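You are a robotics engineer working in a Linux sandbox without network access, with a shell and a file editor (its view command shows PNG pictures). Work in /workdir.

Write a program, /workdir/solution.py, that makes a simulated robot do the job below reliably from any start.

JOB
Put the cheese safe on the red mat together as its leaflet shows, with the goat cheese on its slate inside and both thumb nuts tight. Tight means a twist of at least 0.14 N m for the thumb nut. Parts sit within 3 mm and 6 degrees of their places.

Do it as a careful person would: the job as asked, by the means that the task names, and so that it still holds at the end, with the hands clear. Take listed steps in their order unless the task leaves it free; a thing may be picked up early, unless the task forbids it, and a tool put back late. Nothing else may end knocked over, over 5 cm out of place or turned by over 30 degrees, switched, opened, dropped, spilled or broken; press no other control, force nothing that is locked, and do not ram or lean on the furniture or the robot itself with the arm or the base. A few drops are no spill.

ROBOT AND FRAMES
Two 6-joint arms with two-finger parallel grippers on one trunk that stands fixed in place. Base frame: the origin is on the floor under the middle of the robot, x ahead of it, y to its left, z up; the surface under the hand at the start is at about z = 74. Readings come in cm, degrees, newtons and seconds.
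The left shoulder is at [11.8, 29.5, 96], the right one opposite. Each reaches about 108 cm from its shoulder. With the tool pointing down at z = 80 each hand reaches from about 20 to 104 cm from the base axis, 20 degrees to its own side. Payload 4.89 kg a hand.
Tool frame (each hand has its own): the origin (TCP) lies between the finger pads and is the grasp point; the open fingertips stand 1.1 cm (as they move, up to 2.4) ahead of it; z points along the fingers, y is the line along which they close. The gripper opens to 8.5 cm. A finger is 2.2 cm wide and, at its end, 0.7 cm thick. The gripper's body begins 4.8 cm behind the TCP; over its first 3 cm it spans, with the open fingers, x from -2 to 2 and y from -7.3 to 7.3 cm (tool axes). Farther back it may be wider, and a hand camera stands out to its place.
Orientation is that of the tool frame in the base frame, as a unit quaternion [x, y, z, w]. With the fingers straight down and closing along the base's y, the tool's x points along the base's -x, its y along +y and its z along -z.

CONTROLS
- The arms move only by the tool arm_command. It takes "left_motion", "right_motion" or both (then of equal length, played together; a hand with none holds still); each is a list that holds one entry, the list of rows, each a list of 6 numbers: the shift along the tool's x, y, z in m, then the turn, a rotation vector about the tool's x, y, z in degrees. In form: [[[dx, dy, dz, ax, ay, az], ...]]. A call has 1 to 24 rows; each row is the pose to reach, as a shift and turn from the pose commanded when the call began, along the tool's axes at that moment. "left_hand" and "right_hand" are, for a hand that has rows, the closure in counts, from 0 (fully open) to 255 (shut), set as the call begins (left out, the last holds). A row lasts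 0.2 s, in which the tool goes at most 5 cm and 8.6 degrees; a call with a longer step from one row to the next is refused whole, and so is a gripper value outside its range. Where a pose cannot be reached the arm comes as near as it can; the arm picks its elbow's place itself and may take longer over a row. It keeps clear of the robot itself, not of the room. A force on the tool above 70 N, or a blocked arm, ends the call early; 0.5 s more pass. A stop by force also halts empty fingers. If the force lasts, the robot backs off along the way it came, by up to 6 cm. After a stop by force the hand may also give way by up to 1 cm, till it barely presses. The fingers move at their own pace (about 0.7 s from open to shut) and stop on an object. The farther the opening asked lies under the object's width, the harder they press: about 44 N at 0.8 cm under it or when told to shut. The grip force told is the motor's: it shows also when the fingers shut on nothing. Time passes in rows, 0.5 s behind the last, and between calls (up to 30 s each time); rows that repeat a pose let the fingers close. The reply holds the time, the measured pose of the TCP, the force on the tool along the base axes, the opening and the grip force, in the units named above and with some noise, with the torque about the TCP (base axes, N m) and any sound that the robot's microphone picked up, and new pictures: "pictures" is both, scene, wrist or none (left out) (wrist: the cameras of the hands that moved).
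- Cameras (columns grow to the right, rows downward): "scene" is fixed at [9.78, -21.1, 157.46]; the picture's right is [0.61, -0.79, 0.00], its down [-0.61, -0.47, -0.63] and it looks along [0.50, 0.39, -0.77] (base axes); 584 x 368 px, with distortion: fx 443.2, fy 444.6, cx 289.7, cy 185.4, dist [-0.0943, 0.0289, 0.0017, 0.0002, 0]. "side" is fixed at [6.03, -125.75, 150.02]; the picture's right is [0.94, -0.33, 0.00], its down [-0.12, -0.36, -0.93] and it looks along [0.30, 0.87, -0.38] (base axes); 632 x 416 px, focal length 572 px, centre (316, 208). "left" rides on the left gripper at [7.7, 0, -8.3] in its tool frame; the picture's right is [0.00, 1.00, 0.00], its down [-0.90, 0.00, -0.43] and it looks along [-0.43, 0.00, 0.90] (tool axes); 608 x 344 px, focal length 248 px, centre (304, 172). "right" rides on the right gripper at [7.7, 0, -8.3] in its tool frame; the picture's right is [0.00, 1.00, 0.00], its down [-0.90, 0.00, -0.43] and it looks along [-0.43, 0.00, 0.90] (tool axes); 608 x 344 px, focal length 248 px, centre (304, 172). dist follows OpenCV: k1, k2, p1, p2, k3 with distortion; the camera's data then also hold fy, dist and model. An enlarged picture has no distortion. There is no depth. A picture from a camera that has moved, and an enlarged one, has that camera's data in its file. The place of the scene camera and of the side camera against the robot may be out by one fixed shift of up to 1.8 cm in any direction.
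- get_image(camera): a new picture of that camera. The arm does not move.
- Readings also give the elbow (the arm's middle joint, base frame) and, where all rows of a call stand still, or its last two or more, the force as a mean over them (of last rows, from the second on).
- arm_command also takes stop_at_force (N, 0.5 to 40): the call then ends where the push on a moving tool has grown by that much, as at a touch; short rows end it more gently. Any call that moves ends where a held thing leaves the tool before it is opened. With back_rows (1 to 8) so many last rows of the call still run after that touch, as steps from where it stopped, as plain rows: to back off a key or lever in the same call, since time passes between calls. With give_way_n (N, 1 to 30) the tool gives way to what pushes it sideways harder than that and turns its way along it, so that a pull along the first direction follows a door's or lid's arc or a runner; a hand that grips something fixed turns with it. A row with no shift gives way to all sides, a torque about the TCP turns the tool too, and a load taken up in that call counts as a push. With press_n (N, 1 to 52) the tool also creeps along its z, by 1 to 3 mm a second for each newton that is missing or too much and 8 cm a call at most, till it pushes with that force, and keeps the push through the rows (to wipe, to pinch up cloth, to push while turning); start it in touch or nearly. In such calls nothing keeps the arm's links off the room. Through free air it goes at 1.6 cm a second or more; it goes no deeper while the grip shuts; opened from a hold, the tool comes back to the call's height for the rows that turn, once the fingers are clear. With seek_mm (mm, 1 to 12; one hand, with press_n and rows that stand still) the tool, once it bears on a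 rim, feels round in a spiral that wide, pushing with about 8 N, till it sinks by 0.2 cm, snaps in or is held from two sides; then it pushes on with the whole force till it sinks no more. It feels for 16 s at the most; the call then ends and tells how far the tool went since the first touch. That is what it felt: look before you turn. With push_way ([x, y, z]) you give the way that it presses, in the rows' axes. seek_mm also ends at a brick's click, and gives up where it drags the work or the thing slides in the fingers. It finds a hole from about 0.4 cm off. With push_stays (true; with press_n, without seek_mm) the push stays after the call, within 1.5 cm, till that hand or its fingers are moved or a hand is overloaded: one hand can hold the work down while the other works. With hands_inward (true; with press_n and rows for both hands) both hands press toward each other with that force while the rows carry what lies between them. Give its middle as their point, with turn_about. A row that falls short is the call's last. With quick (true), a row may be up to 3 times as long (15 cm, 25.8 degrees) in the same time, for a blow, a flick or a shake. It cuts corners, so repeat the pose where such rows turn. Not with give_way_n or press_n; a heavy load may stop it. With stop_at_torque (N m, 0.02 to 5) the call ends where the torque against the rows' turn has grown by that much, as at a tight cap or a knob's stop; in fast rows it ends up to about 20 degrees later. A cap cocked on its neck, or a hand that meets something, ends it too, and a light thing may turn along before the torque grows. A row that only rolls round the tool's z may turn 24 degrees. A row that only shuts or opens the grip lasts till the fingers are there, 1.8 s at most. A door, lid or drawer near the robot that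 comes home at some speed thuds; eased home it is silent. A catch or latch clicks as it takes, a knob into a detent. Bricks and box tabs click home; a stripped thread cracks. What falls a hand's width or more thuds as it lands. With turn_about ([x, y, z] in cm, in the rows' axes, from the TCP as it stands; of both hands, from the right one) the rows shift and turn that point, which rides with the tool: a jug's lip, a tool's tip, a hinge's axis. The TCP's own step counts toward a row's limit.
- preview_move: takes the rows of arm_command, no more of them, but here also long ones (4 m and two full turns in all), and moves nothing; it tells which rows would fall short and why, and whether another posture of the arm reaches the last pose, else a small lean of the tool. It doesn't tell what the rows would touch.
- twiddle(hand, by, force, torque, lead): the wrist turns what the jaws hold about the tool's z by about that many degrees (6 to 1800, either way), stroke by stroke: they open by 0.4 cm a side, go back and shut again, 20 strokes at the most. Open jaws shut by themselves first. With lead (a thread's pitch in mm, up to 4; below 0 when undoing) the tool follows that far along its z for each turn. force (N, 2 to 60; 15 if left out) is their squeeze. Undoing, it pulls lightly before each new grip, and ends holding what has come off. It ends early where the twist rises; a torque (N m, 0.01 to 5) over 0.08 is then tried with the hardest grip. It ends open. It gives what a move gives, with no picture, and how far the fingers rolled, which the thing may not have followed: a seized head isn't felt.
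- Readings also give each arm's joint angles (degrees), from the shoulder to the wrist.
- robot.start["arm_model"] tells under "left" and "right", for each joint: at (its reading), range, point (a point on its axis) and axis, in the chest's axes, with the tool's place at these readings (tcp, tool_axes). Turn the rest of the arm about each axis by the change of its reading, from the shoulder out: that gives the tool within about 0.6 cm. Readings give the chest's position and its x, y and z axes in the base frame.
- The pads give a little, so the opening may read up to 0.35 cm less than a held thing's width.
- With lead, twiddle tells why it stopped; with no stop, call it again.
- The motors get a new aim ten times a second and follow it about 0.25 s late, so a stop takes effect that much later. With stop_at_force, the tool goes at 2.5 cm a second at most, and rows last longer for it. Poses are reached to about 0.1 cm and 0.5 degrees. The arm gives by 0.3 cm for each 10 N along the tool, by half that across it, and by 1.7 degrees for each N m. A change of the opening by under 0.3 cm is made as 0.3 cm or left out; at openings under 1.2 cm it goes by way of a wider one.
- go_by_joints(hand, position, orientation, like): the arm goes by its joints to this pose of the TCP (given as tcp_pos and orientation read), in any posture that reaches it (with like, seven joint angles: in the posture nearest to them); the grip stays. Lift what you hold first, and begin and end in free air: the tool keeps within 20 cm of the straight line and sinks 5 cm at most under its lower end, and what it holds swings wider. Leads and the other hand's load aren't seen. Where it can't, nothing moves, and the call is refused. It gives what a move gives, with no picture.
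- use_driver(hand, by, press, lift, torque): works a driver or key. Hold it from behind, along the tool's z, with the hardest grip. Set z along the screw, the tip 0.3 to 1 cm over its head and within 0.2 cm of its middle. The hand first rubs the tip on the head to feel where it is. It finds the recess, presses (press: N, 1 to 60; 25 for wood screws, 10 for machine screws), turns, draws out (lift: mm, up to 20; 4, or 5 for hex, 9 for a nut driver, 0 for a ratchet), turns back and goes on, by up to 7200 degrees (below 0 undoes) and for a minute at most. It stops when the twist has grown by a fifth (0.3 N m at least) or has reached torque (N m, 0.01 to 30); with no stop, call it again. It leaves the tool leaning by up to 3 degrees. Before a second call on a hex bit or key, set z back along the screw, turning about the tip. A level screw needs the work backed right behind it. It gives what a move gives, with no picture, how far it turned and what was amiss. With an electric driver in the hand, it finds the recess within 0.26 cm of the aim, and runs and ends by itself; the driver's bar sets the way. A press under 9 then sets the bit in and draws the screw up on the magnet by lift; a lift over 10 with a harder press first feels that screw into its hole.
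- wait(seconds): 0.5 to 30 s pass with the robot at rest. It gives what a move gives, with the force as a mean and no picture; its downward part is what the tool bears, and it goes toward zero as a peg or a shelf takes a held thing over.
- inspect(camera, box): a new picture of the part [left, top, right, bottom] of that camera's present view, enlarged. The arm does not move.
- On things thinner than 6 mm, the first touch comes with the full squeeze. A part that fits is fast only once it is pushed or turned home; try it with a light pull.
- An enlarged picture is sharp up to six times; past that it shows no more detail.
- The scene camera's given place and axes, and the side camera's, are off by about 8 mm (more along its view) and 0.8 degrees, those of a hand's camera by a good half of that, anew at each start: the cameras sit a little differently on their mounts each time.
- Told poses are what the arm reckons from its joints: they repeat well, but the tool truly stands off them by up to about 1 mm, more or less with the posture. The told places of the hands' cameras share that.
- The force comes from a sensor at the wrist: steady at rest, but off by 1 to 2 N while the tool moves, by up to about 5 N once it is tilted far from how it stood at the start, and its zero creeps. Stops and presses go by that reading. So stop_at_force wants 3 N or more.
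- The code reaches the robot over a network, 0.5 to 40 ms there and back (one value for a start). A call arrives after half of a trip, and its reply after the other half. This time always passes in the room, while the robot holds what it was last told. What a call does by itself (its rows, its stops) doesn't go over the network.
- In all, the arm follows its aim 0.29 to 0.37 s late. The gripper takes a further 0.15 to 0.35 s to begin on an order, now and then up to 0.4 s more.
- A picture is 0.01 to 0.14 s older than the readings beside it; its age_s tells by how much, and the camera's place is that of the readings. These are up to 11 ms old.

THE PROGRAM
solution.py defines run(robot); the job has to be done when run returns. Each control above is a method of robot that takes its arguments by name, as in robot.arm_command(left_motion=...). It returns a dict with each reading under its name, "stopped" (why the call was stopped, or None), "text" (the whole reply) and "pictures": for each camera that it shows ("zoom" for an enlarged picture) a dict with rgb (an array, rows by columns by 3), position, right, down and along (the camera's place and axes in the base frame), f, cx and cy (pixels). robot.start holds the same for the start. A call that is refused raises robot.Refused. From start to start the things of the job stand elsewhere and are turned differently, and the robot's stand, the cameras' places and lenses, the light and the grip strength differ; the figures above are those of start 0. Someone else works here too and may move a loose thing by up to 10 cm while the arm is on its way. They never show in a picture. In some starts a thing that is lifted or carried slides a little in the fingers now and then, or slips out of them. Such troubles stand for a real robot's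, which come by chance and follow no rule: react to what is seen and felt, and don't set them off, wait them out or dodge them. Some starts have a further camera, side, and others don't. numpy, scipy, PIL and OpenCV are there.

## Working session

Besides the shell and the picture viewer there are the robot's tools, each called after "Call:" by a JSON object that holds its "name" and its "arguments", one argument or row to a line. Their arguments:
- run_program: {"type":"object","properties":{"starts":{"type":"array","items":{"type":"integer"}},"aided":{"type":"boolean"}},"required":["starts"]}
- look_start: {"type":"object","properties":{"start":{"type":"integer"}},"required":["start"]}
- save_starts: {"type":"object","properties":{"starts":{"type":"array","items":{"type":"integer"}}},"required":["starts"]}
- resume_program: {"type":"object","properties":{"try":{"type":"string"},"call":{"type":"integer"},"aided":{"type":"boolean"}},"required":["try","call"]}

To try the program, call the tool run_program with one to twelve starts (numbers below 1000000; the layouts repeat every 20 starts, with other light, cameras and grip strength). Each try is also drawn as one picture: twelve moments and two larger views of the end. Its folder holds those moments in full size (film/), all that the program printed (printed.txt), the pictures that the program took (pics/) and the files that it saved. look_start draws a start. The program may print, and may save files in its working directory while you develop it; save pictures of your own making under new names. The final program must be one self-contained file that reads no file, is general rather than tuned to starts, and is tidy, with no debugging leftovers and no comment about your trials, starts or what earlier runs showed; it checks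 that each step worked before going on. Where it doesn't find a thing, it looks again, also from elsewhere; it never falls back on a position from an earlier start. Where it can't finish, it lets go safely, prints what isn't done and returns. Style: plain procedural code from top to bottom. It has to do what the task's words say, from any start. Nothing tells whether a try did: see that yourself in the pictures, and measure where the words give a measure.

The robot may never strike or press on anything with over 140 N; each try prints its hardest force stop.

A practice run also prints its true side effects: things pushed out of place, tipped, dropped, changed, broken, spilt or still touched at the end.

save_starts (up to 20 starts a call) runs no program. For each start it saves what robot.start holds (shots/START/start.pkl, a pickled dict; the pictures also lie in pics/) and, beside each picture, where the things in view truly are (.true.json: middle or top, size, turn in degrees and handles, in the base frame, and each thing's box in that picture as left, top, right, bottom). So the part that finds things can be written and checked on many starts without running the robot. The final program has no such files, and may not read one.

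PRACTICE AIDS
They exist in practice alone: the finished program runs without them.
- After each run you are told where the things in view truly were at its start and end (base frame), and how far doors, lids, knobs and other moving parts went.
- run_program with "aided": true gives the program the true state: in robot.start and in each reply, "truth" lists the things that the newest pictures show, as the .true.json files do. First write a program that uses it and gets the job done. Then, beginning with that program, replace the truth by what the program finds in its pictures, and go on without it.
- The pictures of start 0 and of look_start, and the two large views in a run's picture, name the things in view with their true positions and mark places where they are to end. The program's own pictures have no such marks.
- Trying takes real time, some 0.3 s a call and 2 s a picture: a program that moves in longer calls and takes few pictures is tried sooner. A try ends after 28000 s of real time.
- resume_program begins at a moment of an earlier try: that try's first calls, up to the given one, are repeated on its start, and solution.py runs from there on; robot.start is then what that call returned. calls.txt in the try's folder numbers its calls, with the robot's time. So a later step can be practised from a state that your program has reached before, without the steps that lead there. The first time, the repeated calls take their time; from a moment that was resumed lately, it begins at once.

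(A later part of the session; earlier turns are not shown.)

View /tmp/m.png

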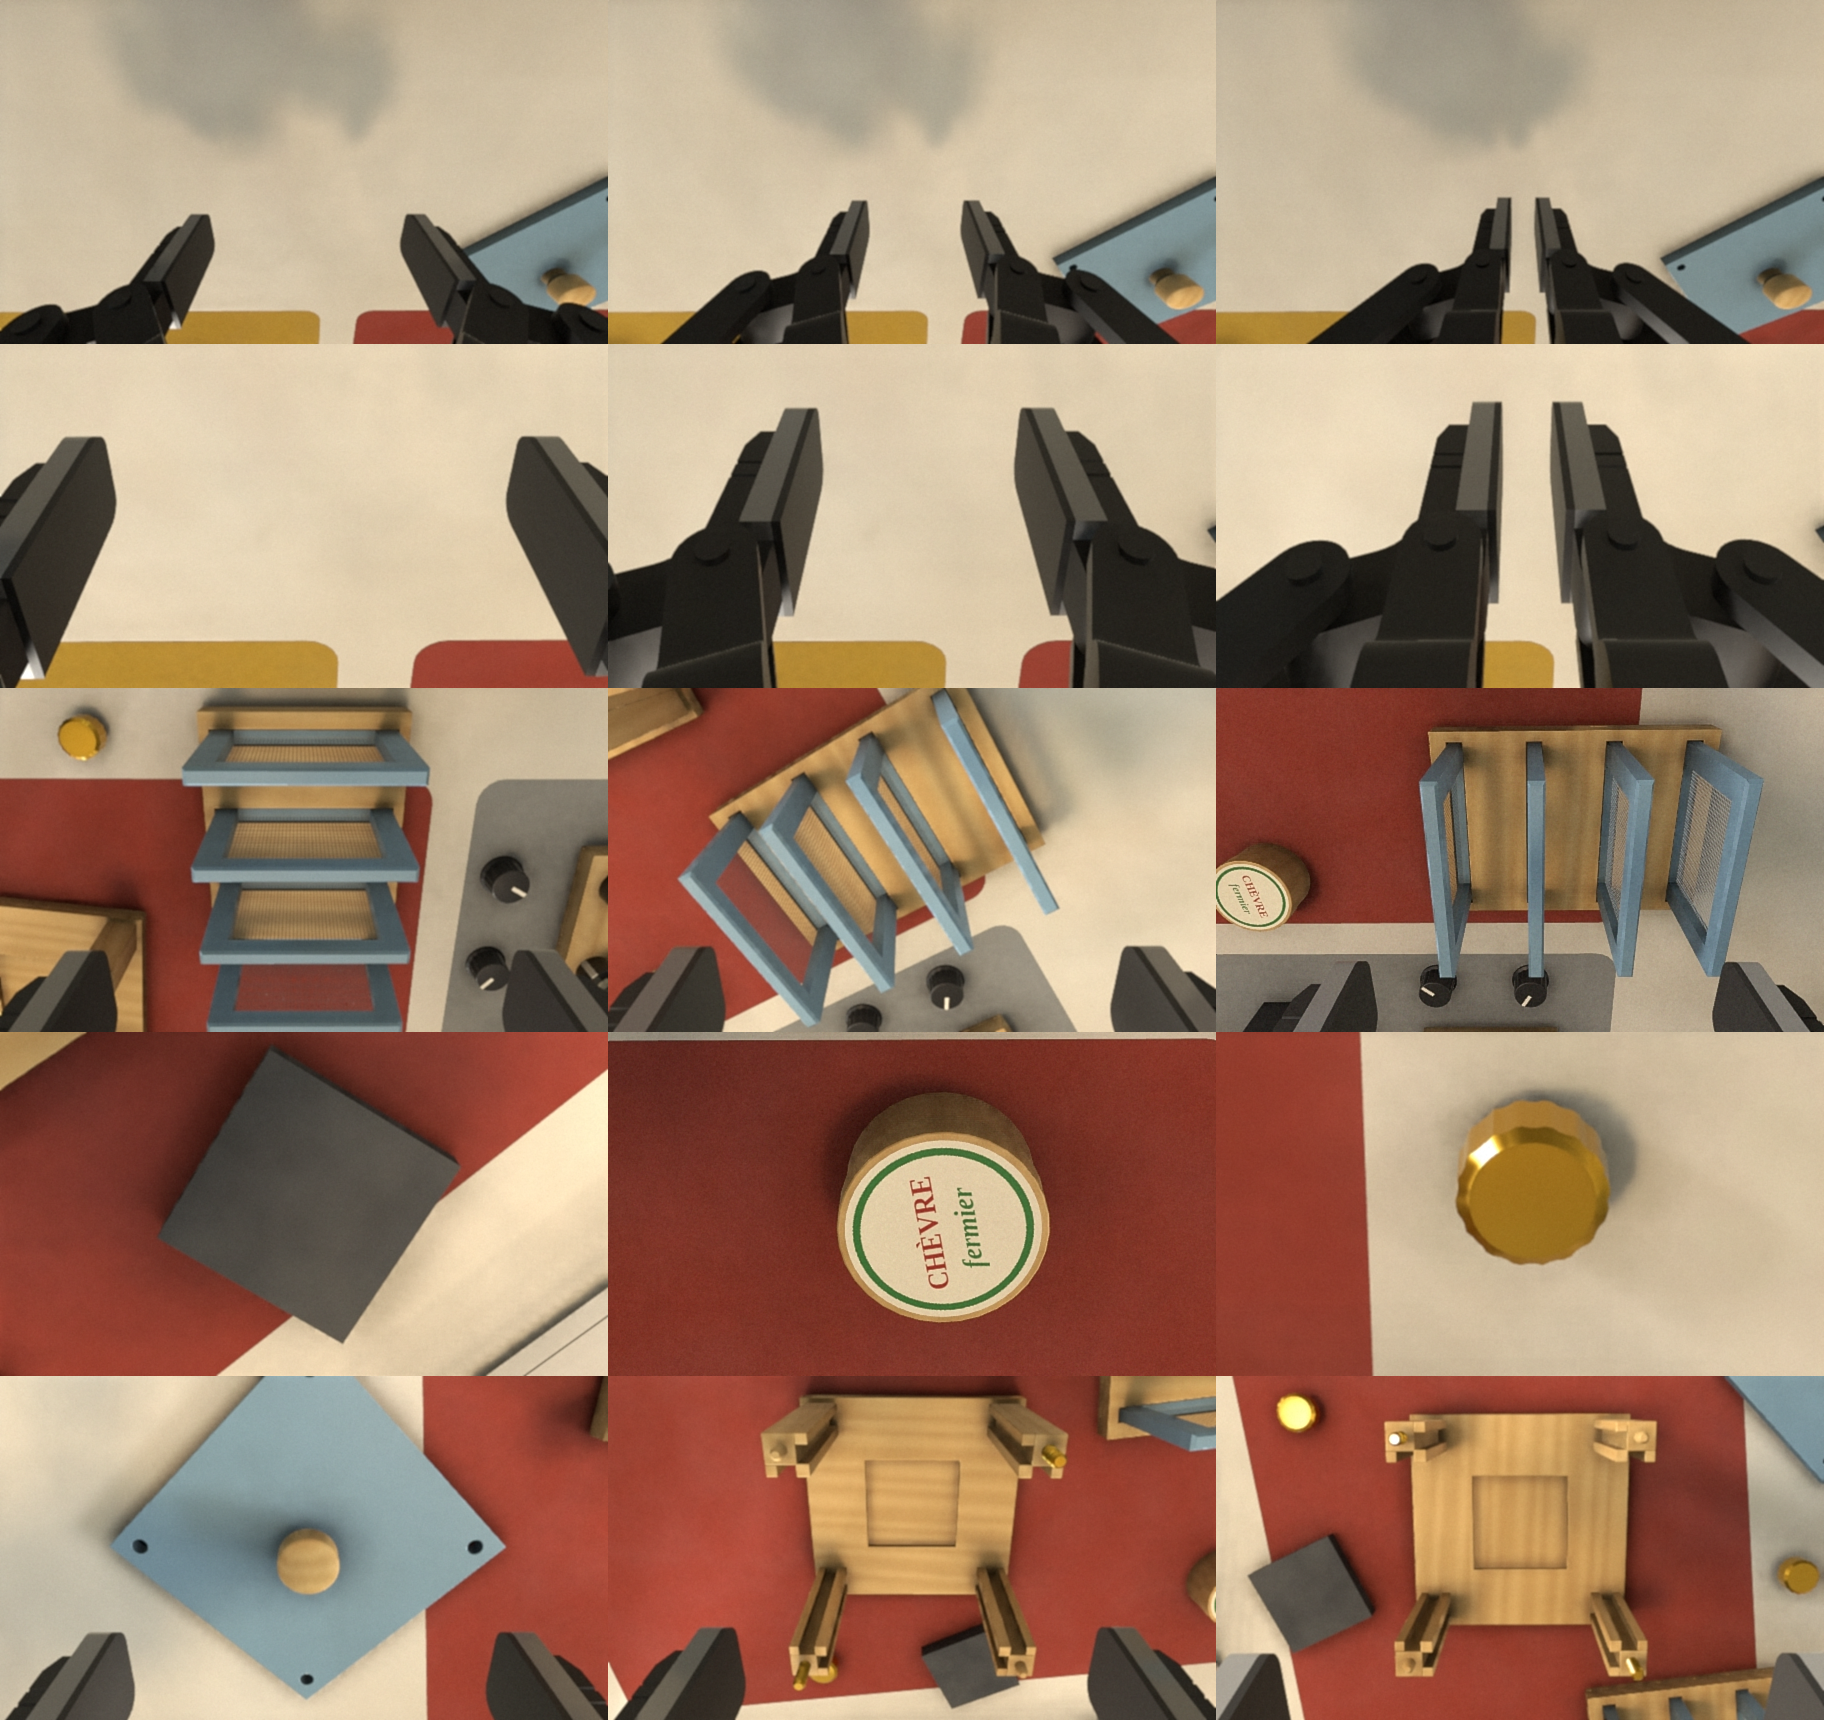

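```bash
cd /workdir; cat > dev/fit0.py <<'E'
import numpy as np, cv2, pickle
from scipy.spatial.transform import Rotation as Rot
from scipy.optimize import least_squares
np.set_printoptions(precision=3,suppress=True,linewidth=200)
def load(f):
    c=pickle.load(open(f,'rb'))
    R=np.c_[c['right'],c['down'],c['along']]; U,_,V=np.linalg.svd(R)
    c['R']=U@V; c['img']=cv2.GaussianBlur(c['rgb'].astype(np.float32),(0,0),0.6); return c
def seg(a,b,n):
    a=np.array(a,float);b=np.array(b,float); t=(np.arange(n)+.5)/n
    t=0.5+(t-0.5)*0.85
    return np.c_[a+t[:,None]*(b-a),np.tile((b-a)/np.linalg.norm(b-a),(n,1))]
def poly(xy,z,n):
    return np.vstack([seg([*xy[i],z],[*xy[(i+1)%len(xy)],z],n) for i in range(len(xy))])
def sq(a,z,n,b=None):
    b=b or a
    return poly([(a,b),(-a,b),(-a,-b),(a,-b)],z,n)
def circ(x,y,z,r,n):
    t=np.arange(n)*2*np.pi/n
    return np.c_[x+r*np.cos(t),y+r*np.sin(t),np.full(n,z),-np.sin(t),np.cos(t),np.zeros(n)]
def bx(x0,x1,y0,y1,z0,z1): return [min(x0,x1),min(y0,y1),z0,max(x0,x1),max(y0,y1),z1]
def hidden(P,C,B,eps=0.012):
    B=np.array(B,float).reshape(-1,6)
    d=C-P; d=np.where(abs(d)<1e-9,1e-9,d)
    t0=(B[None,:,:3]+eps-P[:,None])/d[:,None]; t1=(B[None,:,3:]-eps-P[:,None])/d[:,None]
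    lo=np.minimum(t0,t1).max(2); hi=np.maximum(t0,t1).min(2)
    return ((hi>np.maximum(lo,0))&(lo<1)).any(1)
def cam(c,he):
    return c['R']@Rot.from_rotvec(he[3:6]).as_matrix(), c['position']+c['R']@he[:3]
def pr(c,R,C,P,fs=1):
    q=(P-C)@R
    return np.c_[c['cx']+fs*c['f']*q[:,0]/q[:,2],c['cy']+fs*c['f']*q[:,1]/q[:,2]]
M=np.c_[[0,1,0],[-0.9023,0,-0.4311],[-0.4311,0,0.9023]]
def fingers(c,P,C):
    Rt=c['R']@M.T; pt=c['position']-Rt@[7.7,0,-8.3]; o=c['reading'][c['hand']+'_opening']/2
    B=[bx(-1.5,1.5,s*(o-.4),s*(o+1.5),-3,2.6) for s in(1,-1)]+[bx(-2.3,2.3,s*(o-.4),s*7.5,-6,-0.5) for s in(1,-1)]
    return hidden((P-pt)@Rt,(C-pt)@Rt,B)
def search(img,u,n,rng):
    s=np.arange(-rng-1,rng+1.01,0.25); t=np.c_[-n[:,1],n[:,0]]
    prof=0
    for k in(-1,0,1):
        X=u[:,None]+s[None,:,None]*n[:,None]+k*t[:,None]-0.5
        prof=prof+cv2.remap(img,X[...,0].astype(np.float32),X[...,1].astype(np.float32),cv2.INTER_CUBIC)/3
    g=np.linalg.norm(prof[:,4:]-prof[:,:-4],axis=2); ss=s[2:-2]
    w=g*np.exp(-0.5*(ss/(rng*0.8))**2)
    pk=np.zeros_like(g,bool); pk[:,1:-1]=(g[:,1:-1]>=g[:,:-2])&(g[:,1:-1]>g[:,2:])
    i=np.clip((w*pk).argmax(1),2,g.shape[1]-3); k=np.arange(len(u))
    a,b,c=g[k,i-2],g[k,i],g[k,i+2]
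    off=ss[i]+0.5*np.clip(0.5*(a-c)/np.minimum(a-2*b+c,-1e-6),-1,1)
    return off,b*pk[k,i]
def place(E,x):
    R=Rot.from_euler('ZYX',[x[3],x[4] if len(x)>4 else 0,x[5] if len(x)>4 else 0],degrees=True).as_matrix()
    return E[:,:3]@R.T+x[:3],E[:,3:]@R.T,R
def measure(c,R,C,E,B,x,rng,fs=1,thr=6):
    P,T,Ro=place(E,x)
    u=pr(c,R,C,P,fs); t=pr(c,R,C,P+0.01*T,fs)-u; t/=np.linalg.norm(t,axis=1)[:,None]+1e-12; n=np.c_[t[:,1],-t[:,0]]
    ok=~hidden(E[:,:3],(C-x[:3])@Ro,B)&~fingers(c,P,C)&(u>rng+2).all(1)&(u<[608-rng-2,344-rng-2]).all(1)
    off,g=search(c['img'],u,n,rng)
    ok&=g>thr
    return ok,u+off[:,None]*n,n,g
def draw(c,u,q=None,k=2):
    im=cv2.resize(c['rgb'][:,:,::-1],None,fx=k,fy=k,interpolation=cv2.INTER_CUBIC)
    for p in u: cv2.circle(im,(int((p[0]*k-.5)*16),int((p[1]*k-.5)*16)),14,(0,255,0),-1,cv2.LINE_AA,4)
    if q is not None:
        for p in q: cv2.circle(im,(int((p[0]*k-.5)*16),int((p[1]*k-.5)*16)),10,(255,0,255),-1,cv2.LINE_AA,4)
    return im
def roof(d):
    E=[sq(d['a'],d['t'],24)]+[circ(sx*d['c'],sy*d['c'],d['t'],d['r'],12) for sx in(1,-1) for sy in(1,-1)]
    return np.vstack(E),[bx(-d['a'],d['a'],-d['a'],d['a'],0,d['t']),bx(-1.4,1.4,-1.4,1.4,0,3.3)]
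def frame(d):
    a,hb,c,k,g,rd,hp=d['a'],d['hb'],d['c'],d['k'],d['g'],d['rd'],d['hp']
    E=[sq(a,hb,24),sq(d['re'],hb,12)]; B=[bx(-a,a,-a,a,0,hb)]
    o,i,r=c+k,c-k,c-k-rd; hr=d['hr']
    for sx in(1,-1):
        for sy in(1,-1):
            def s(p,q,n,z0=hr,z1=None): E.append(seg([sx*p[0],sy*p[1],z0],[sx*q[0],sy*q[1],z0 if z1 is None else z1],n))
            s((o,o),(i,o),5,hp); s((o,o),(o,i),5,hp)
            s((i,c-g),(i,c+g),3,hp); s((c-g,i),(c+g,i),3,hp)
            for f in(lambda p:p,lambda p:p[::-1]):
                s(f((i,o)),f((r,o)),2); s(f((r,o)),f((r,c+g)),2); s(f((r,c+g)),f((i,c+g)),2)
                s(f((i,c-g)),f((r,c-g)),2); s(f((r,c-g)),f((r,r)),2)
                s(f((r,o)),f((r,o)),16,hb,hr)
                B.append(bx(*np.array([f((r,c+g)),f((i+.1,o))]).T.ravel()*[sx,sx,sy,sy],0,hr))
            s((o,o),(o,o),16,hb,hp); s((r,r),(r,r),16,hb,hr)
            B+=[bx(sx*i,sx*o,sy*i,sy*o,0,hp),bx(sx*r,sx*(c-g),sy*r,sy*(c-g),0,hr),bx(sx*(c-.35),sx*(c+.35),sy*(c-.35),sy*(c+.35),0,11.4 if sx*sy>0 else 10.5)]
    return np.vstack(E),B
def bundle(views,model,d,free,x,he,rngs=(8,5,3,2,2),pervw=False,fitf=False,fithe=True,six=False):
    d=dict(d); x=np.array(x,float); he=np.array(he,float); nv=len(views); dv=np.zeros((nv,6)); fs=1.
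    nx=len(x)
    def unpack(p):
        dd=dict(d); dd.update(zip(free,p[nx+7:nx+7+len(free)]))
        return p[:nx],p[nx:nx+6],p[nx+6],dd,(p[nx+7+len(free):].reshape(-1,6) if pervw else dv)
    def cv(c,he,e):
        R,C=cam(c,he); return Rot.from_rotvec(e[3:]).as_matrix()@R,C+e[:3]
    he0=he.copy()
    for rng in rngs:
        E,B=model(d); ms=[measure(c,*cv(c,he,e),E,B,x,rng*(c['f']/248)**.5,fs) for c,e in zip(views,dv)]
        def res(p):
            x_,he_,fs_,dd,dv_=unpack(p); P=place(model(dd)[0],x_)[0]; out=[]
            for c,e,(ok,q,n,g) in zip(views,dv_,ms):
                out.append(((pr(c,*cv(c,he_,e),P[ok],fs_)-q[ok])*n[ok]).sum(1)*np.minimum(g[ok]/20,1)**.5)
            out.append([(fs_-1)*(1 if fitf else 1e4)]); out.append((he_-he0)*(0.1 if fithe else 1e4))
            if pervw: out.append((dv_/[.05,.05,.05,.002,.002,.002]*.3).ravel())
            return np.concatenate(out)
        p=np.r_[x,he,fs,[d[k] for k in free],dv.ravel() if pervw else []]
        for it in range(4):
            r=res(p); J=np.array([(res(p+1e-5*np.eye(len(p))[i])-r)/1e-5 for i in range(len(p))]).T
            w=1/(1+(r/(rng*0.2))**2); w[sum(m[0].sum() for m in ms):]=1
            p=p-np.linalg.solve(J.T@(J*w[:,None])+1e-6*np.eye(len(p)),J.T@(w*r))
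        x,he,fs,d,dv=unpack(p)
    r=res(p)
    print('x',x,'he',he[:3],np.degrees(he[3:]),'f',round(fs,4),{k:round(float(d[k]),3) for k in free},'mad',np.median(abs(r)).round(3),len(r))
    if pervw: print(np.c_[dv[:,:3],np.degrees(dv[:,3:])])
    E,B=model(d); P=place(E,x)[0]
    ims=[draw(c,pr(c,*cv(c,he,e),P[m[0]],fs),m[1][m[0]]) for c,e,m in zip(views,dv,ms)]
    return d,x,he,ims
E
cat > /tmp/a.py <<'E'
import sys; sys.path.insert(0,'/workdir/dev')
from fit0 import *
D='/workdir/runs/004_start0/'
V=[load(D+f'ro{i}.pkl') for i in range(8)]; Z=[load(D+f'ro{i}z.pkl') for i in range(8)]
d=dict(a=6.4,t=0.7,c=5.5,r=0.37)
d,x,he,ims=bundle(V,roof,d,[],[39.5,-4.3,74,-142],np.zeros(6),rngs=(12,8,5,3))
d,x,he,ims=bundle(V,roof,d,['a','c','r'],x,he,rngs=(3,2,2))
cv2.imwrite('/tmp/m.png',np.vstack(ims[:2]))
d,x,he,ims=bundle(Z,roof,d,['a','c','r'],x,he,rngs=(3,2,2))
bundle(Z,roof,d,['a','c','r'],x,he,rngs=(2,2),pervw=True,fitf=True)
V=[load(D+f'fr{i}.pkl') for i in range(10)]; Z=[load(D+f'fr{i}z.pkl') for i in range(10)]
d=dict(a=6.4,hb=1.2,c=5.5,k=.65,g=.4,rd=.5,hp=9.8,hr=9.8,re=2.9)
d,x,he2,ims=bundle(V,frame,d,['hb','hp','hr','c'],[59.1,4.6,74,-97],he,rngs=(5,3,3),fithe=False)
d,x,he2,ims=bundle(Z,frame,d,['a','hb','c','k','g','rd','hp','hr','re'],x,he,rngs=(4,3,2,2),fithe=False)
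d,x,he2,ims=bundle(Z,frame,d,['a','c','k','g','rd','hp','hr','re'],x,he,rngs=(2,2),pervw=True)
cv2.imwrite('/tmp/m2.png',np.vstack([ims[0],ims[3]]))
E
time python3 /tmp/a.py
```

```text
x [  39.513   -4.487   74.3   -141.883] he [-0.271  0.456  0.512] [ 0.439  0.408 -0.14 ] f 1.0 {} mad 0.328 1146
x [  39.512   -4.488   74.257 -142.085] he [-0.241  0.344  0.711] [0.222 0.341 0.061] f 1.0 {'a': 6.37, 'c': 5.377, 'r': 0.287} mad 0.2 1153
x [  39.508   -4.49    74.254 -142.077] he [-0.239  0.327  0.791] [0.176 0.334 0.056] f 1.0 {'a': 6.346, 'c': 5.363, 'r': 0.334} mad 0.241 990
x [  39.491   -4.483   74.196 -142.73 ] he [-0.126  0.317  0.759] [0.188 0.063 0.689] f 0.9932 {'a': 6.413, 'c': 5.418, 'r': 0.337} mad 0.156 1036
[[-0.067  0.038 -0.029 -0.028 -0.057  0.066]
 [ 0.022  0.012  0.012 -0.     0.067 -0.01 ]
 [ 0.042 -0.001  0.041 -0.03   0.185  0.003]
 [ 0.045 -0.002  0.017  0.043  0.082 -0.008]
 [-0.028 -0.021 -0.01   0.031 -0.108 -0.002]
 [-0.012 -0.018 -0.025  0.088  0.088 -0.062]
 [-0.011  0.003  0.001  0.005  0.016  0.03 ]
 [ 0.009 -0.012 -0.008  0.017  0.099 -0.045]]
x [ 59.106   4.487  73.968 -96.888] he [-0.239  0.327  0.791] [0.178 0.336 0.056] f 1.0 {'hb': 1.336, 'hp': 9.895, 'hr': 9.845, 'c': 5.411} mad 0.305 4384
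x [ 59.104   4.49   74.02  -96.904] he [-0.239  0.327  0.791] [0.187 0.34  0.056] f 1.0 {'a': 6.373, 'hb': 1.295, 'c': 5.418, 'k': 0.644, 'g': 0.618, 'rd': 0.5, 'hp': 9.821, 'hr': 9.847, 're': 2.842} mad 0.305 4488
x [ 59.096   4.518  74.015 -96.88 ] he [-0.23   0.345  0.5  ] [0.192 0.332 0.038] f 1.0 {'a': 6.432, 'c': 5.468, 'k': 0.652, 'g': 0.627, 'rd': 0.502, 'hp': 9.898, 'hr': 9.928, 're': 2.867} mad 0.232 4554
[[-0.004  0.003 -0.002  0.035 -0.031 -0.013]
 [-0.03  -0.012  0.003  0.054  0.023 -0.014]
 [ 0.021  0.008 -0.007  0.083  0.033  0.02 ]
 [-0.012  0.001 -0.002  0.05   0.015  0.005]
 [ 0.007 -0.002  0.017  0.082  0.026 -0.01 ]
 [-0.004 -0.005  0.034  0.056 -0.022  0.008]
 [ 0.007  0.009  0.001  0.012 -0.005  0.011]
 [ 0.017  0.003 -0.037  0.033  0.052 -0.001]
 [ 0.002  0.005 -0.009  0.008  0.024 -0.017]
 [-0.004 -0.009  0.001  0.092  0.02   0.008]]
real	0m3.941s
user	0m5.845s
sys	0m0.176s
```

View /tmp/m2.png

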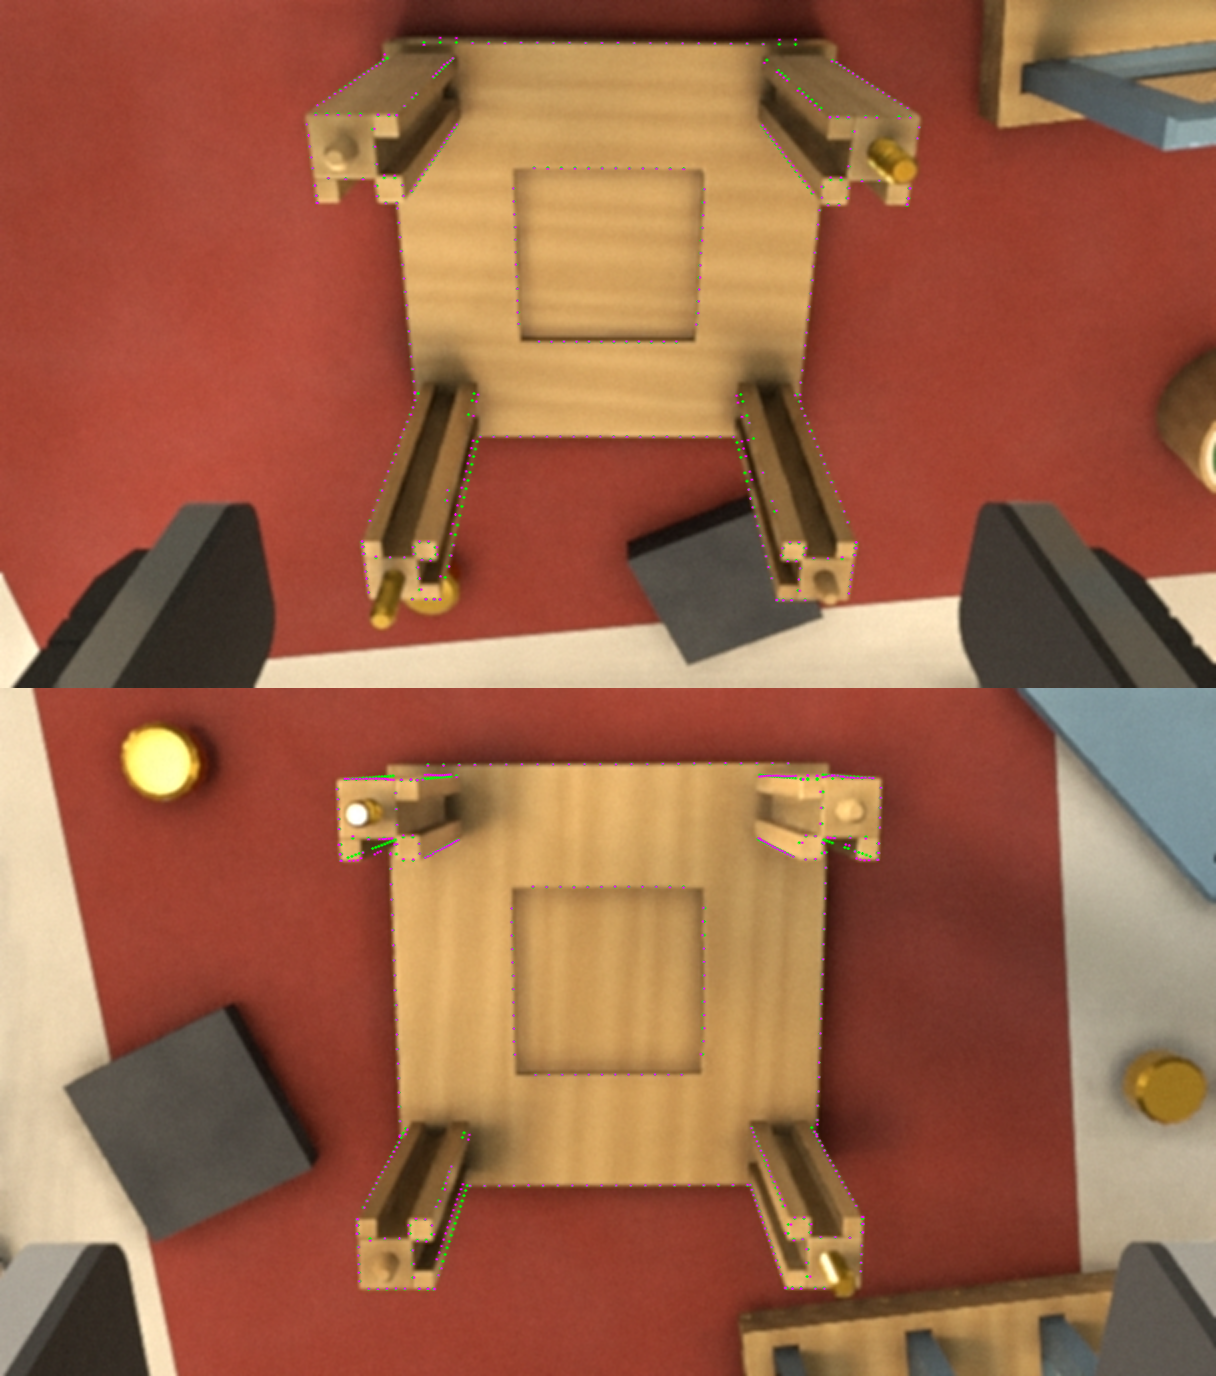

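```bash
cd /workdir; python3 - <<'E'
s=open('dev/fit0.py').read()
s=s.replace("o,i,r=c+k,c-k,c-k-rd; hr=d['hr']","o,i,r=c+k,c-k,c-k-rd; hr=d['hr']; cs=c; c=d['gc']")
s=s.replace("bx(sx*(c-.35),sx*(c+.35),sy*(c-.35),sy*(c+.35),0,11.4 if sx*sy>0 else 10.5)","bx(sx*(cs-.35),sx*(cs+.35),sy*(cs-.35),sy*(cs+.35),0,11.6 if sx*sy>0 else 10.8)")
s=s.replace("    Rt=c['R']@M.T;","    if 'reading' not in c: return np.zeros(len(P),bool)\n    Rt=c['R']@M.T;")
s+='''
def panel(d):
    w,t,h,b=d['w'],d['t'],d['h'],d['b']
    E=[sq(w,h,12,t)]
    for sx in(1,-1):
        for sy in(1,-1):
            E.append(seg([sx*w,sy*t,1.2],[sx*w,sy*t,h],12))
            E.append(seg([sx*(w-b),sy*t,b],[sx*(w-b),sy*t,h-b],10))
        E.append(seg([-(w-b),sx*t,h-b],[w-b,sx*t,h-b],10))
    return np.vstack(E),[bx(-w,w,-t,t,h-b,h),bx(-w,w,-t,t,0,b),bx(-w,-w+b,-t,t,0,h),bx(w,w-b,-t,t,0,h),bx(-5,5,3.8,4.6,0,h),bx(-5,5,-4.6,-3.8,0,h)]
def slate(d): return sq(d['a'],d['h'],20),[bx(-d['a'],d['a'],-d['a'],d['a'],0,d['h'])]
def disc(d): return circ(0,0,d['h'],d['r'],40),[bx(-.1,.1,-.1,.1,0,.1)]
'''
open('dev/fit0.py','w').write(s)
E
cat > /tmp/a.py <<'E'
import sys; sys.path.insert(0,'/workdir/dev')
from fit0 import *
D='/workdir/runs/004_start0/'
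he=np.array([-.23,.345,.5,*np.radians([.19,.33,.04])])
Z=[load(D+f'fr{i}z.pkl') for i in range(10)]
P=[load(f'/workdir/runs/003_start0/post{i}.pkl') for i in range(6)]
d=dict(a=6.4,hb=1.3,c=5.45,gc=5.25,k=.65,g=.4,rd=.5,hp=9.9,hr=9.9,re=2.87)
x=[59.1,4.5,74,-96.9]
d,x,he,ims=bundle(Z,frame,d,['hb','c','k','gc','g','rd','hp','hr','re'],x,he,rngs=(3,2,2),pervw=True)
d,x,he,ims=bundle(Z+P,frame,d,['hb','c','k','gc','g','rd','hp','hr','re'],x,he,rngs=(3,2,2,1.5),pervw=True)
cv2.imwrite('/tmp/m2.png',np.vstack([ims[10],ims[12]]))
bundle(Z,frame,d,[],x,he,rngs=(2,2),fitf=True)
bundle([load(D+f'fr{i}.pkl') for i in range(10)],frame,d,[],x,he,rngs=(2,2))
print('left')
L=[load(D+f'lfr{i}.pkl') for i in range(10)]
_,xl,hel,ims=bundle(L,frame,d,[],x,np.zeros(6),rngs=(10,8,5,3,2,2))
L=[load(D+f'lfr{i}z.pkl') for i in range(10)]
_,xl,hel,ims=bundle(L,frame,d,['hb','c','k','gc','g','rd','hp','hr','re'],xl,hel,rngs=(3,2,2),pervw=True)
print('roof')
Z=[load(D+f'ro{i}z.pkl') for i in range(8)]
bundle(Z,roof,dict(a=6.4,t=0.7,c=5.45,r=0.35),['a','c','r'],[39.5,-4.45,74.1,-142],he,rngs=(3,2,2),fithe=False,pervw=True)
pickle.dump((he,hel,d),open('/workdir/dev/he0.pkl','wb'))
E
time python3 /tmp/a.py
```

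```text
x [ 59.107   4.513  73.994 -96.875] he [-0.232  0.33   0.634] [0.164 0.338 0.041] f 1.0 {'hb': 1.351, 'c': 5.431, 'k': 0.658, 'gc': 5.237, 'g': 0.387, 'rd': 0.48, 'hp': 9.916, 'hr': 9.908, 're': 2.853} mad 0.187 4403
[[ 0.005  0.004  0.016  0.026 -0.018 -0.013]
 [-0.034 -0.01  -0.013  0.045  0.003 -0.02 ]
 [ 0.013  0.001  0.016  0.071  0.005  0.003]
 [-0.017  0.011 -0.021  0.029 -0.006 -0.004]
 [ 0.023 -0.002  0.031  0.073  0.025  0.001]
 [ 0.006 -0.005  0.012  0.049 -0.022  0.015]
 [ 0.009  0.006  0.016  0.014 -0.008  0.011]
 [ 0.005  0.003 -0.057  0.028  0.018 -0.01 ]
 [-0.003  0.004  0.017  0.017 -0.007  0.002]
 [-0.008 -0.013 -0.017  0.09  -0.001  0.013]]
x [ 59.105   4.509  74.04  -96.888] he [-0.229  0.351  0.552] [0.153 0.327 0.059] f 1.0 {'hb': 1.363, 'c': 5.435, 'k': 0.656, 'gc': 5.239, 'g': 0.39, 'rd': 0.487, 'hp': 9.926, 'hr': 9.921, 're': 2.854} mad 0.176 4762
[[ 0.018 -0.002 -0.002  0.03  -0.004 -0.011]
 [-0.046 -0.013 -0.032  0.05   0.003 -0.023]
 [ 0.014  0.012 -0.007  0.062  0.009  0.004]
 [-0.019 -0.003 -0.042  0.027  0.    -0.005]
 [ 0.006 -0.001  0.01   0.067  0.013  0.017]
 [ 0.014 -0.008 -0.008  0.039 -0.024  0.02 ]
 [ 0.022 -0.001 -0.003  0.019  0.003  0.016]
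 [-0.011 -0.003 -0.076  0.037  0.013 -0.009]
 [-0.007 -0.012 -0.005  0.021 -0.011  0.009]
 [-0.011 -0.014 -0.039  0.101 -0.009  0.024]
 [ 0.012 -0.038  0.016  0.091  0.133  0.021]
 [-0.056 -0.015  0.02   0.043 -0.127  0.041]
 [ 0.043 -0.026 -0.009 -0.022  0.106 -0.063]
 [ 0.042  0.064  0.007 -0.09   0.176 -0.054]
 [-0.081  0.033  0.148 -0.068 -0.122  0.032]
 [ 0.062  0.027  0.024  0.097  0.07  -0.02 ]]
x [ 59.106   4.49   73.839 -96.863] he [-0.244  0.288  0.668] [0.172 0.349 0.029] f 1.0034 {} mad 0.242 4343
x [ 59.107   4.489  73.869 -96.84 ] he [-0.246  0.294  0.76 ] [ 0.169  0.356 -0.   ] f 1.0 {} mad 0.267 4304
left
x [ 59.173   4.734  73.872 -96.827] he [-0.477 -0.241  0.13 ] [ 0.134 -0.348  0.099] f 1.0 {} mad 0.193 4425
x [ 59.136   4.751  73.981 -96.717] he [-0.498 -0.262  0.105] [ 0.134 -0.305  0.004] f 1.0 {'hb': 1.204, 'c': 5.448, 'k': 0.649, 'gc': 5.25, 'g': 0.401, 'rd': 0.491, 'hp': 9.789, 'hr': 9.785, 're': 2.862} mad 0.15 4461
[[ 0.014  0.018 -0.006  0.005  0.101 -0.019]
 [-0.003  0.01   0.     0.013  0.041 -0.011]
 [ 0.019 -0.006 -0.003  0.053  0.083  0.029]
 [ 0.015  0.009 -0.001  0.042  0.07  -0.002]
 [-0.013 -0.001 -0.005  0.022  0.036 -0.012]
 [-0.022 -0.002 -0.014  0.021  0.026  0.011]
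 [-0.    -0.007 -0.005  0.012  0.046  0.014]
 [-0.005 -0.007 -0.003  0.009  0.072  0.017]
 [ 0.002 -0.012  0.032  0.049  0.072 -0.025]
 [-0.007 -0.003  0.004  0.045  0.059  0.   ]]
roof
x [  39.489   -4.485   74.351 -142.069] he [-0.229  0.351  0.552] [0.153 0.326 0.059] f 1.0 {'a': 6.386, 'c': 5.394, 'r': 0.335} mad 0.164 1034
[[-0.06   0.018 -0.041 -0.062 -0.06   0.039]
 [ 0.023  0.032  0.024  0.036  0.114  0.013]
 [ 0.053  0.     0.025 -0.012  0.142 -0.019]
 [ 0.025  0.003  0.029 -0.012  0.13   0.012]
 [-0.027 -0.007 -0.023  0.066 -0.079 -0.014]
 [-0.015 -0.035 -0.008  0.035  0.046 -0.035]
 [-0.032 -0.001 -0.009 -0.02   0.044  0.003]
 [ 0.032 -0.01   0.004  0.051  0.067 -0.011]]
real	0m10.720s
user	0m15.316s
sys	0m0.140s
```

View /tmp/m2.png

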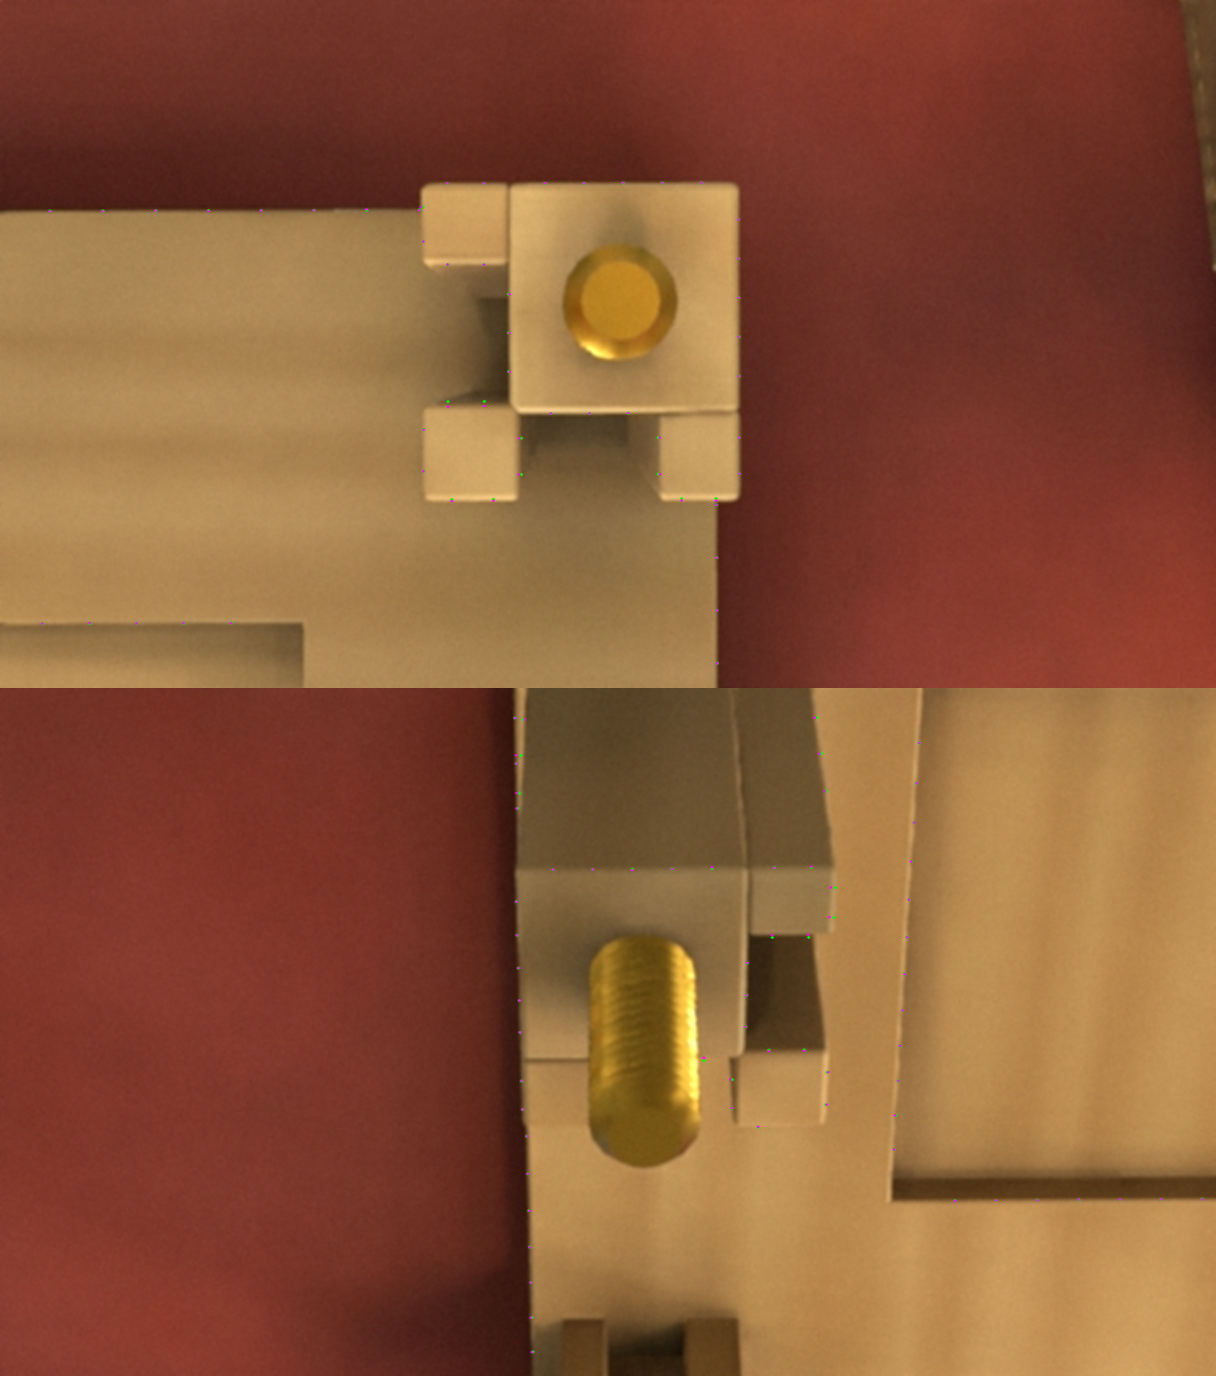

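```bash
cd /workdir; cat > /tmp/a.py <<'E'
import sys; sys.path.insert(0,'/workdir/dev')
from fit0 import *
D='/workdir/runs/004_start0/'
he,hel,d=pickle.load(open('/workdir/dev/he0.pkl','rb'))
he=np.array([-.235,.33,.63,*np.radians([.17,.34,.04])])
out=[]
print('panel')
_,x,_,ims=bundle([load(D+f'lpa{i}z.pkl') for i in range(3)],panel,dict(w=4.75,t=.35,h=8.5,b=1.2),['w','t','b'],[50.85,21.7,74.5,-90],hel,rngs=(5,3,2,2),fithe=False,pervw=True); out.append(ims[1])
print('slate')
_,x,_,ims=bundle([load(D+f'sl{i}z.pkl') for i in range(3)],slate,dict(a=2.8,h=1.3),['a'],[72.5,7.4,74,19],he,rngs=(5,3,2,2),fithe=False); out.append(ims[1])
print('cheese')
for r in (2.4,2.22,2.05,1.9):
    _,x,_,ims=bundle([load(D+f'ch{i}z.pkl') for i in range(3)],disc,dict(r=r,h=2.8),['r'],[67.35,25.5,74,19],hel,rngs=(3,2,1.5),fithe=False)
out.append(ims[1])
print('nut')
for r in (1.1,.9):
    _,x,_,ims=bundle([load(D+f'nu{i}z.pkl') for i in range(3)],disc,dict(r=r,h=1.6 if r<1 else 1.35),['r'],[42.5,9.85,74,19],he,rngs=(3,2,1.5),fithe=False)
out.append(ims[1])
print('knob')
for r in (1.3,):
    _,x,_,ims=bundle([load(D+f'ro{i}z.pkl') for i in range(8)],disc,dict(r=r,h=3.1),['r'],[39.5,-4.48,74,19],he,rngs=(4,2,1.5),fithe=False)
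cv2.imwrite('/tmp/m.png',cv2.resize(np.vstack([np.hstack(out[:2]),np.hstack(out[2:])]),None,fx=.7,fy=.7,interpolation=cv2.INTER_AREA))
# finger tips
for g in (0,60,120,180,220,255):
    c=load(D+f'fi{g}z.pkl'); gr=c['img'].mean(2)
    Rt=c['R']@M.T; pt=c['position']-Rt@[7.7,0,-8.3]; R,C=cam(c,he); C=(C-pt)@Rt; R=Rt.T@R
    res=[]
    for half in (slice(0,310),slice(310,608)):
        m=gr[:,half]<140; v=np.where(m.sum(1)>8)[0][0]; us=np.where(m[v+2])[0]+half.start
        for u in (us[0],us[-1]+1):
            ray=R@[(u-c['cx'])/c['f'],(v-c['cy'])/c['f'],1]; res.append(C+ray*(1.05-C[0])/ray[0])
    print(g,c['reading']['right_opening'],np.array(res)[:,1:].ravel())
E
python3 /tmp/a.py
```

```text
panel
x [ 50.714  21.711  74.489 -89.169] he [-0.498 -0.262  0.105] [ 0.134 -0.305  0.004] f 1.0 {'w': 4.714, 't': 0.354, 'b': 1.125} mad 0.279 366
[[ 0.087  0.049  0.001  0.161  0.288  0.31 ]
 [-0.113  0.02  -0.001 -0.065 -0.091 -0.046]
 [ 0.025 -0.068  0.    -0.062  0.293 -0.301]]
slate
x [72.474  7.407 74.113 18.773] he [-0.235  0.33   0.63 ] [0.17  0.337 0.04 ] f 1.0 {'a': 2.799} mad 0.188 247
cheese
x [ 67.396  25.503  73.935 299.169] he [-0.498 -0.262  0.105] [ 0.134 -0.305  0.004] f 1.0 {'r': -2.108} mad 14.353 52
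x [  67.394   25.523   73.637 -489.427] he [-0.498 -0.262  0.105] [ 0.134 -0.305  0.004] f 1.0 {'r': -1.501} mad 1.075 61
x [67.317 25.542 73.996 28.263] he [-0.498 -0.262  0.105] [ 0.134 -0.305  0.004] f 1.0 {'r': 2.595} mad 0.225 90
x [ 67.412  25.431  73.945 192.484] he [-0.498 -0.262  0.105] [ 0.134 -0.305  0.004] f 1.0 {'r': 0.198} mad 0.534 46
nut
x [42.441  9.97  74.104 38.728] he [-0.235  0.33   0.63 ] [0.17 0.34 0.04] f 1.0 {'r': 2.141} mad 0.39 14
x [ 42.477   9.887  74.052 500.779] he [-0.235  0.33   0.63 ] [0.17 0.34 0.04] f 1.0 {'r': 0.105} mad 0.0 7
knob
x [ 39.492  -4.484  73.689 -30.486] he [-0.235  0.33   0.63 ] [0.17 0.34 0.04] f 1.0 {'r': 4.488} mad 0.0 7
0 8.53 [-4.972  0.832 -4.157  0.829  4.152  0.839  4.974  0.837]
60 6.51 [-3.957  1.48  -3.18   1.478  3.172  1.499  3.955  1.497]
120 4.51 [-2.958  1.913 -2.217  1.911  2.212  1.9    2.955  1.898]
180 2.51 [-1.94   2.119 -1.253  2.117  1.231  2.111  1.941  2.109]
220 1.11 [-1.212  2.16  -0.567  2.158  0.546  2.155  1.236  2.153]
255 0.0 [-0.566  2.115 -0.034  2.114 -0.034  2.114  0.565  2.113]
```

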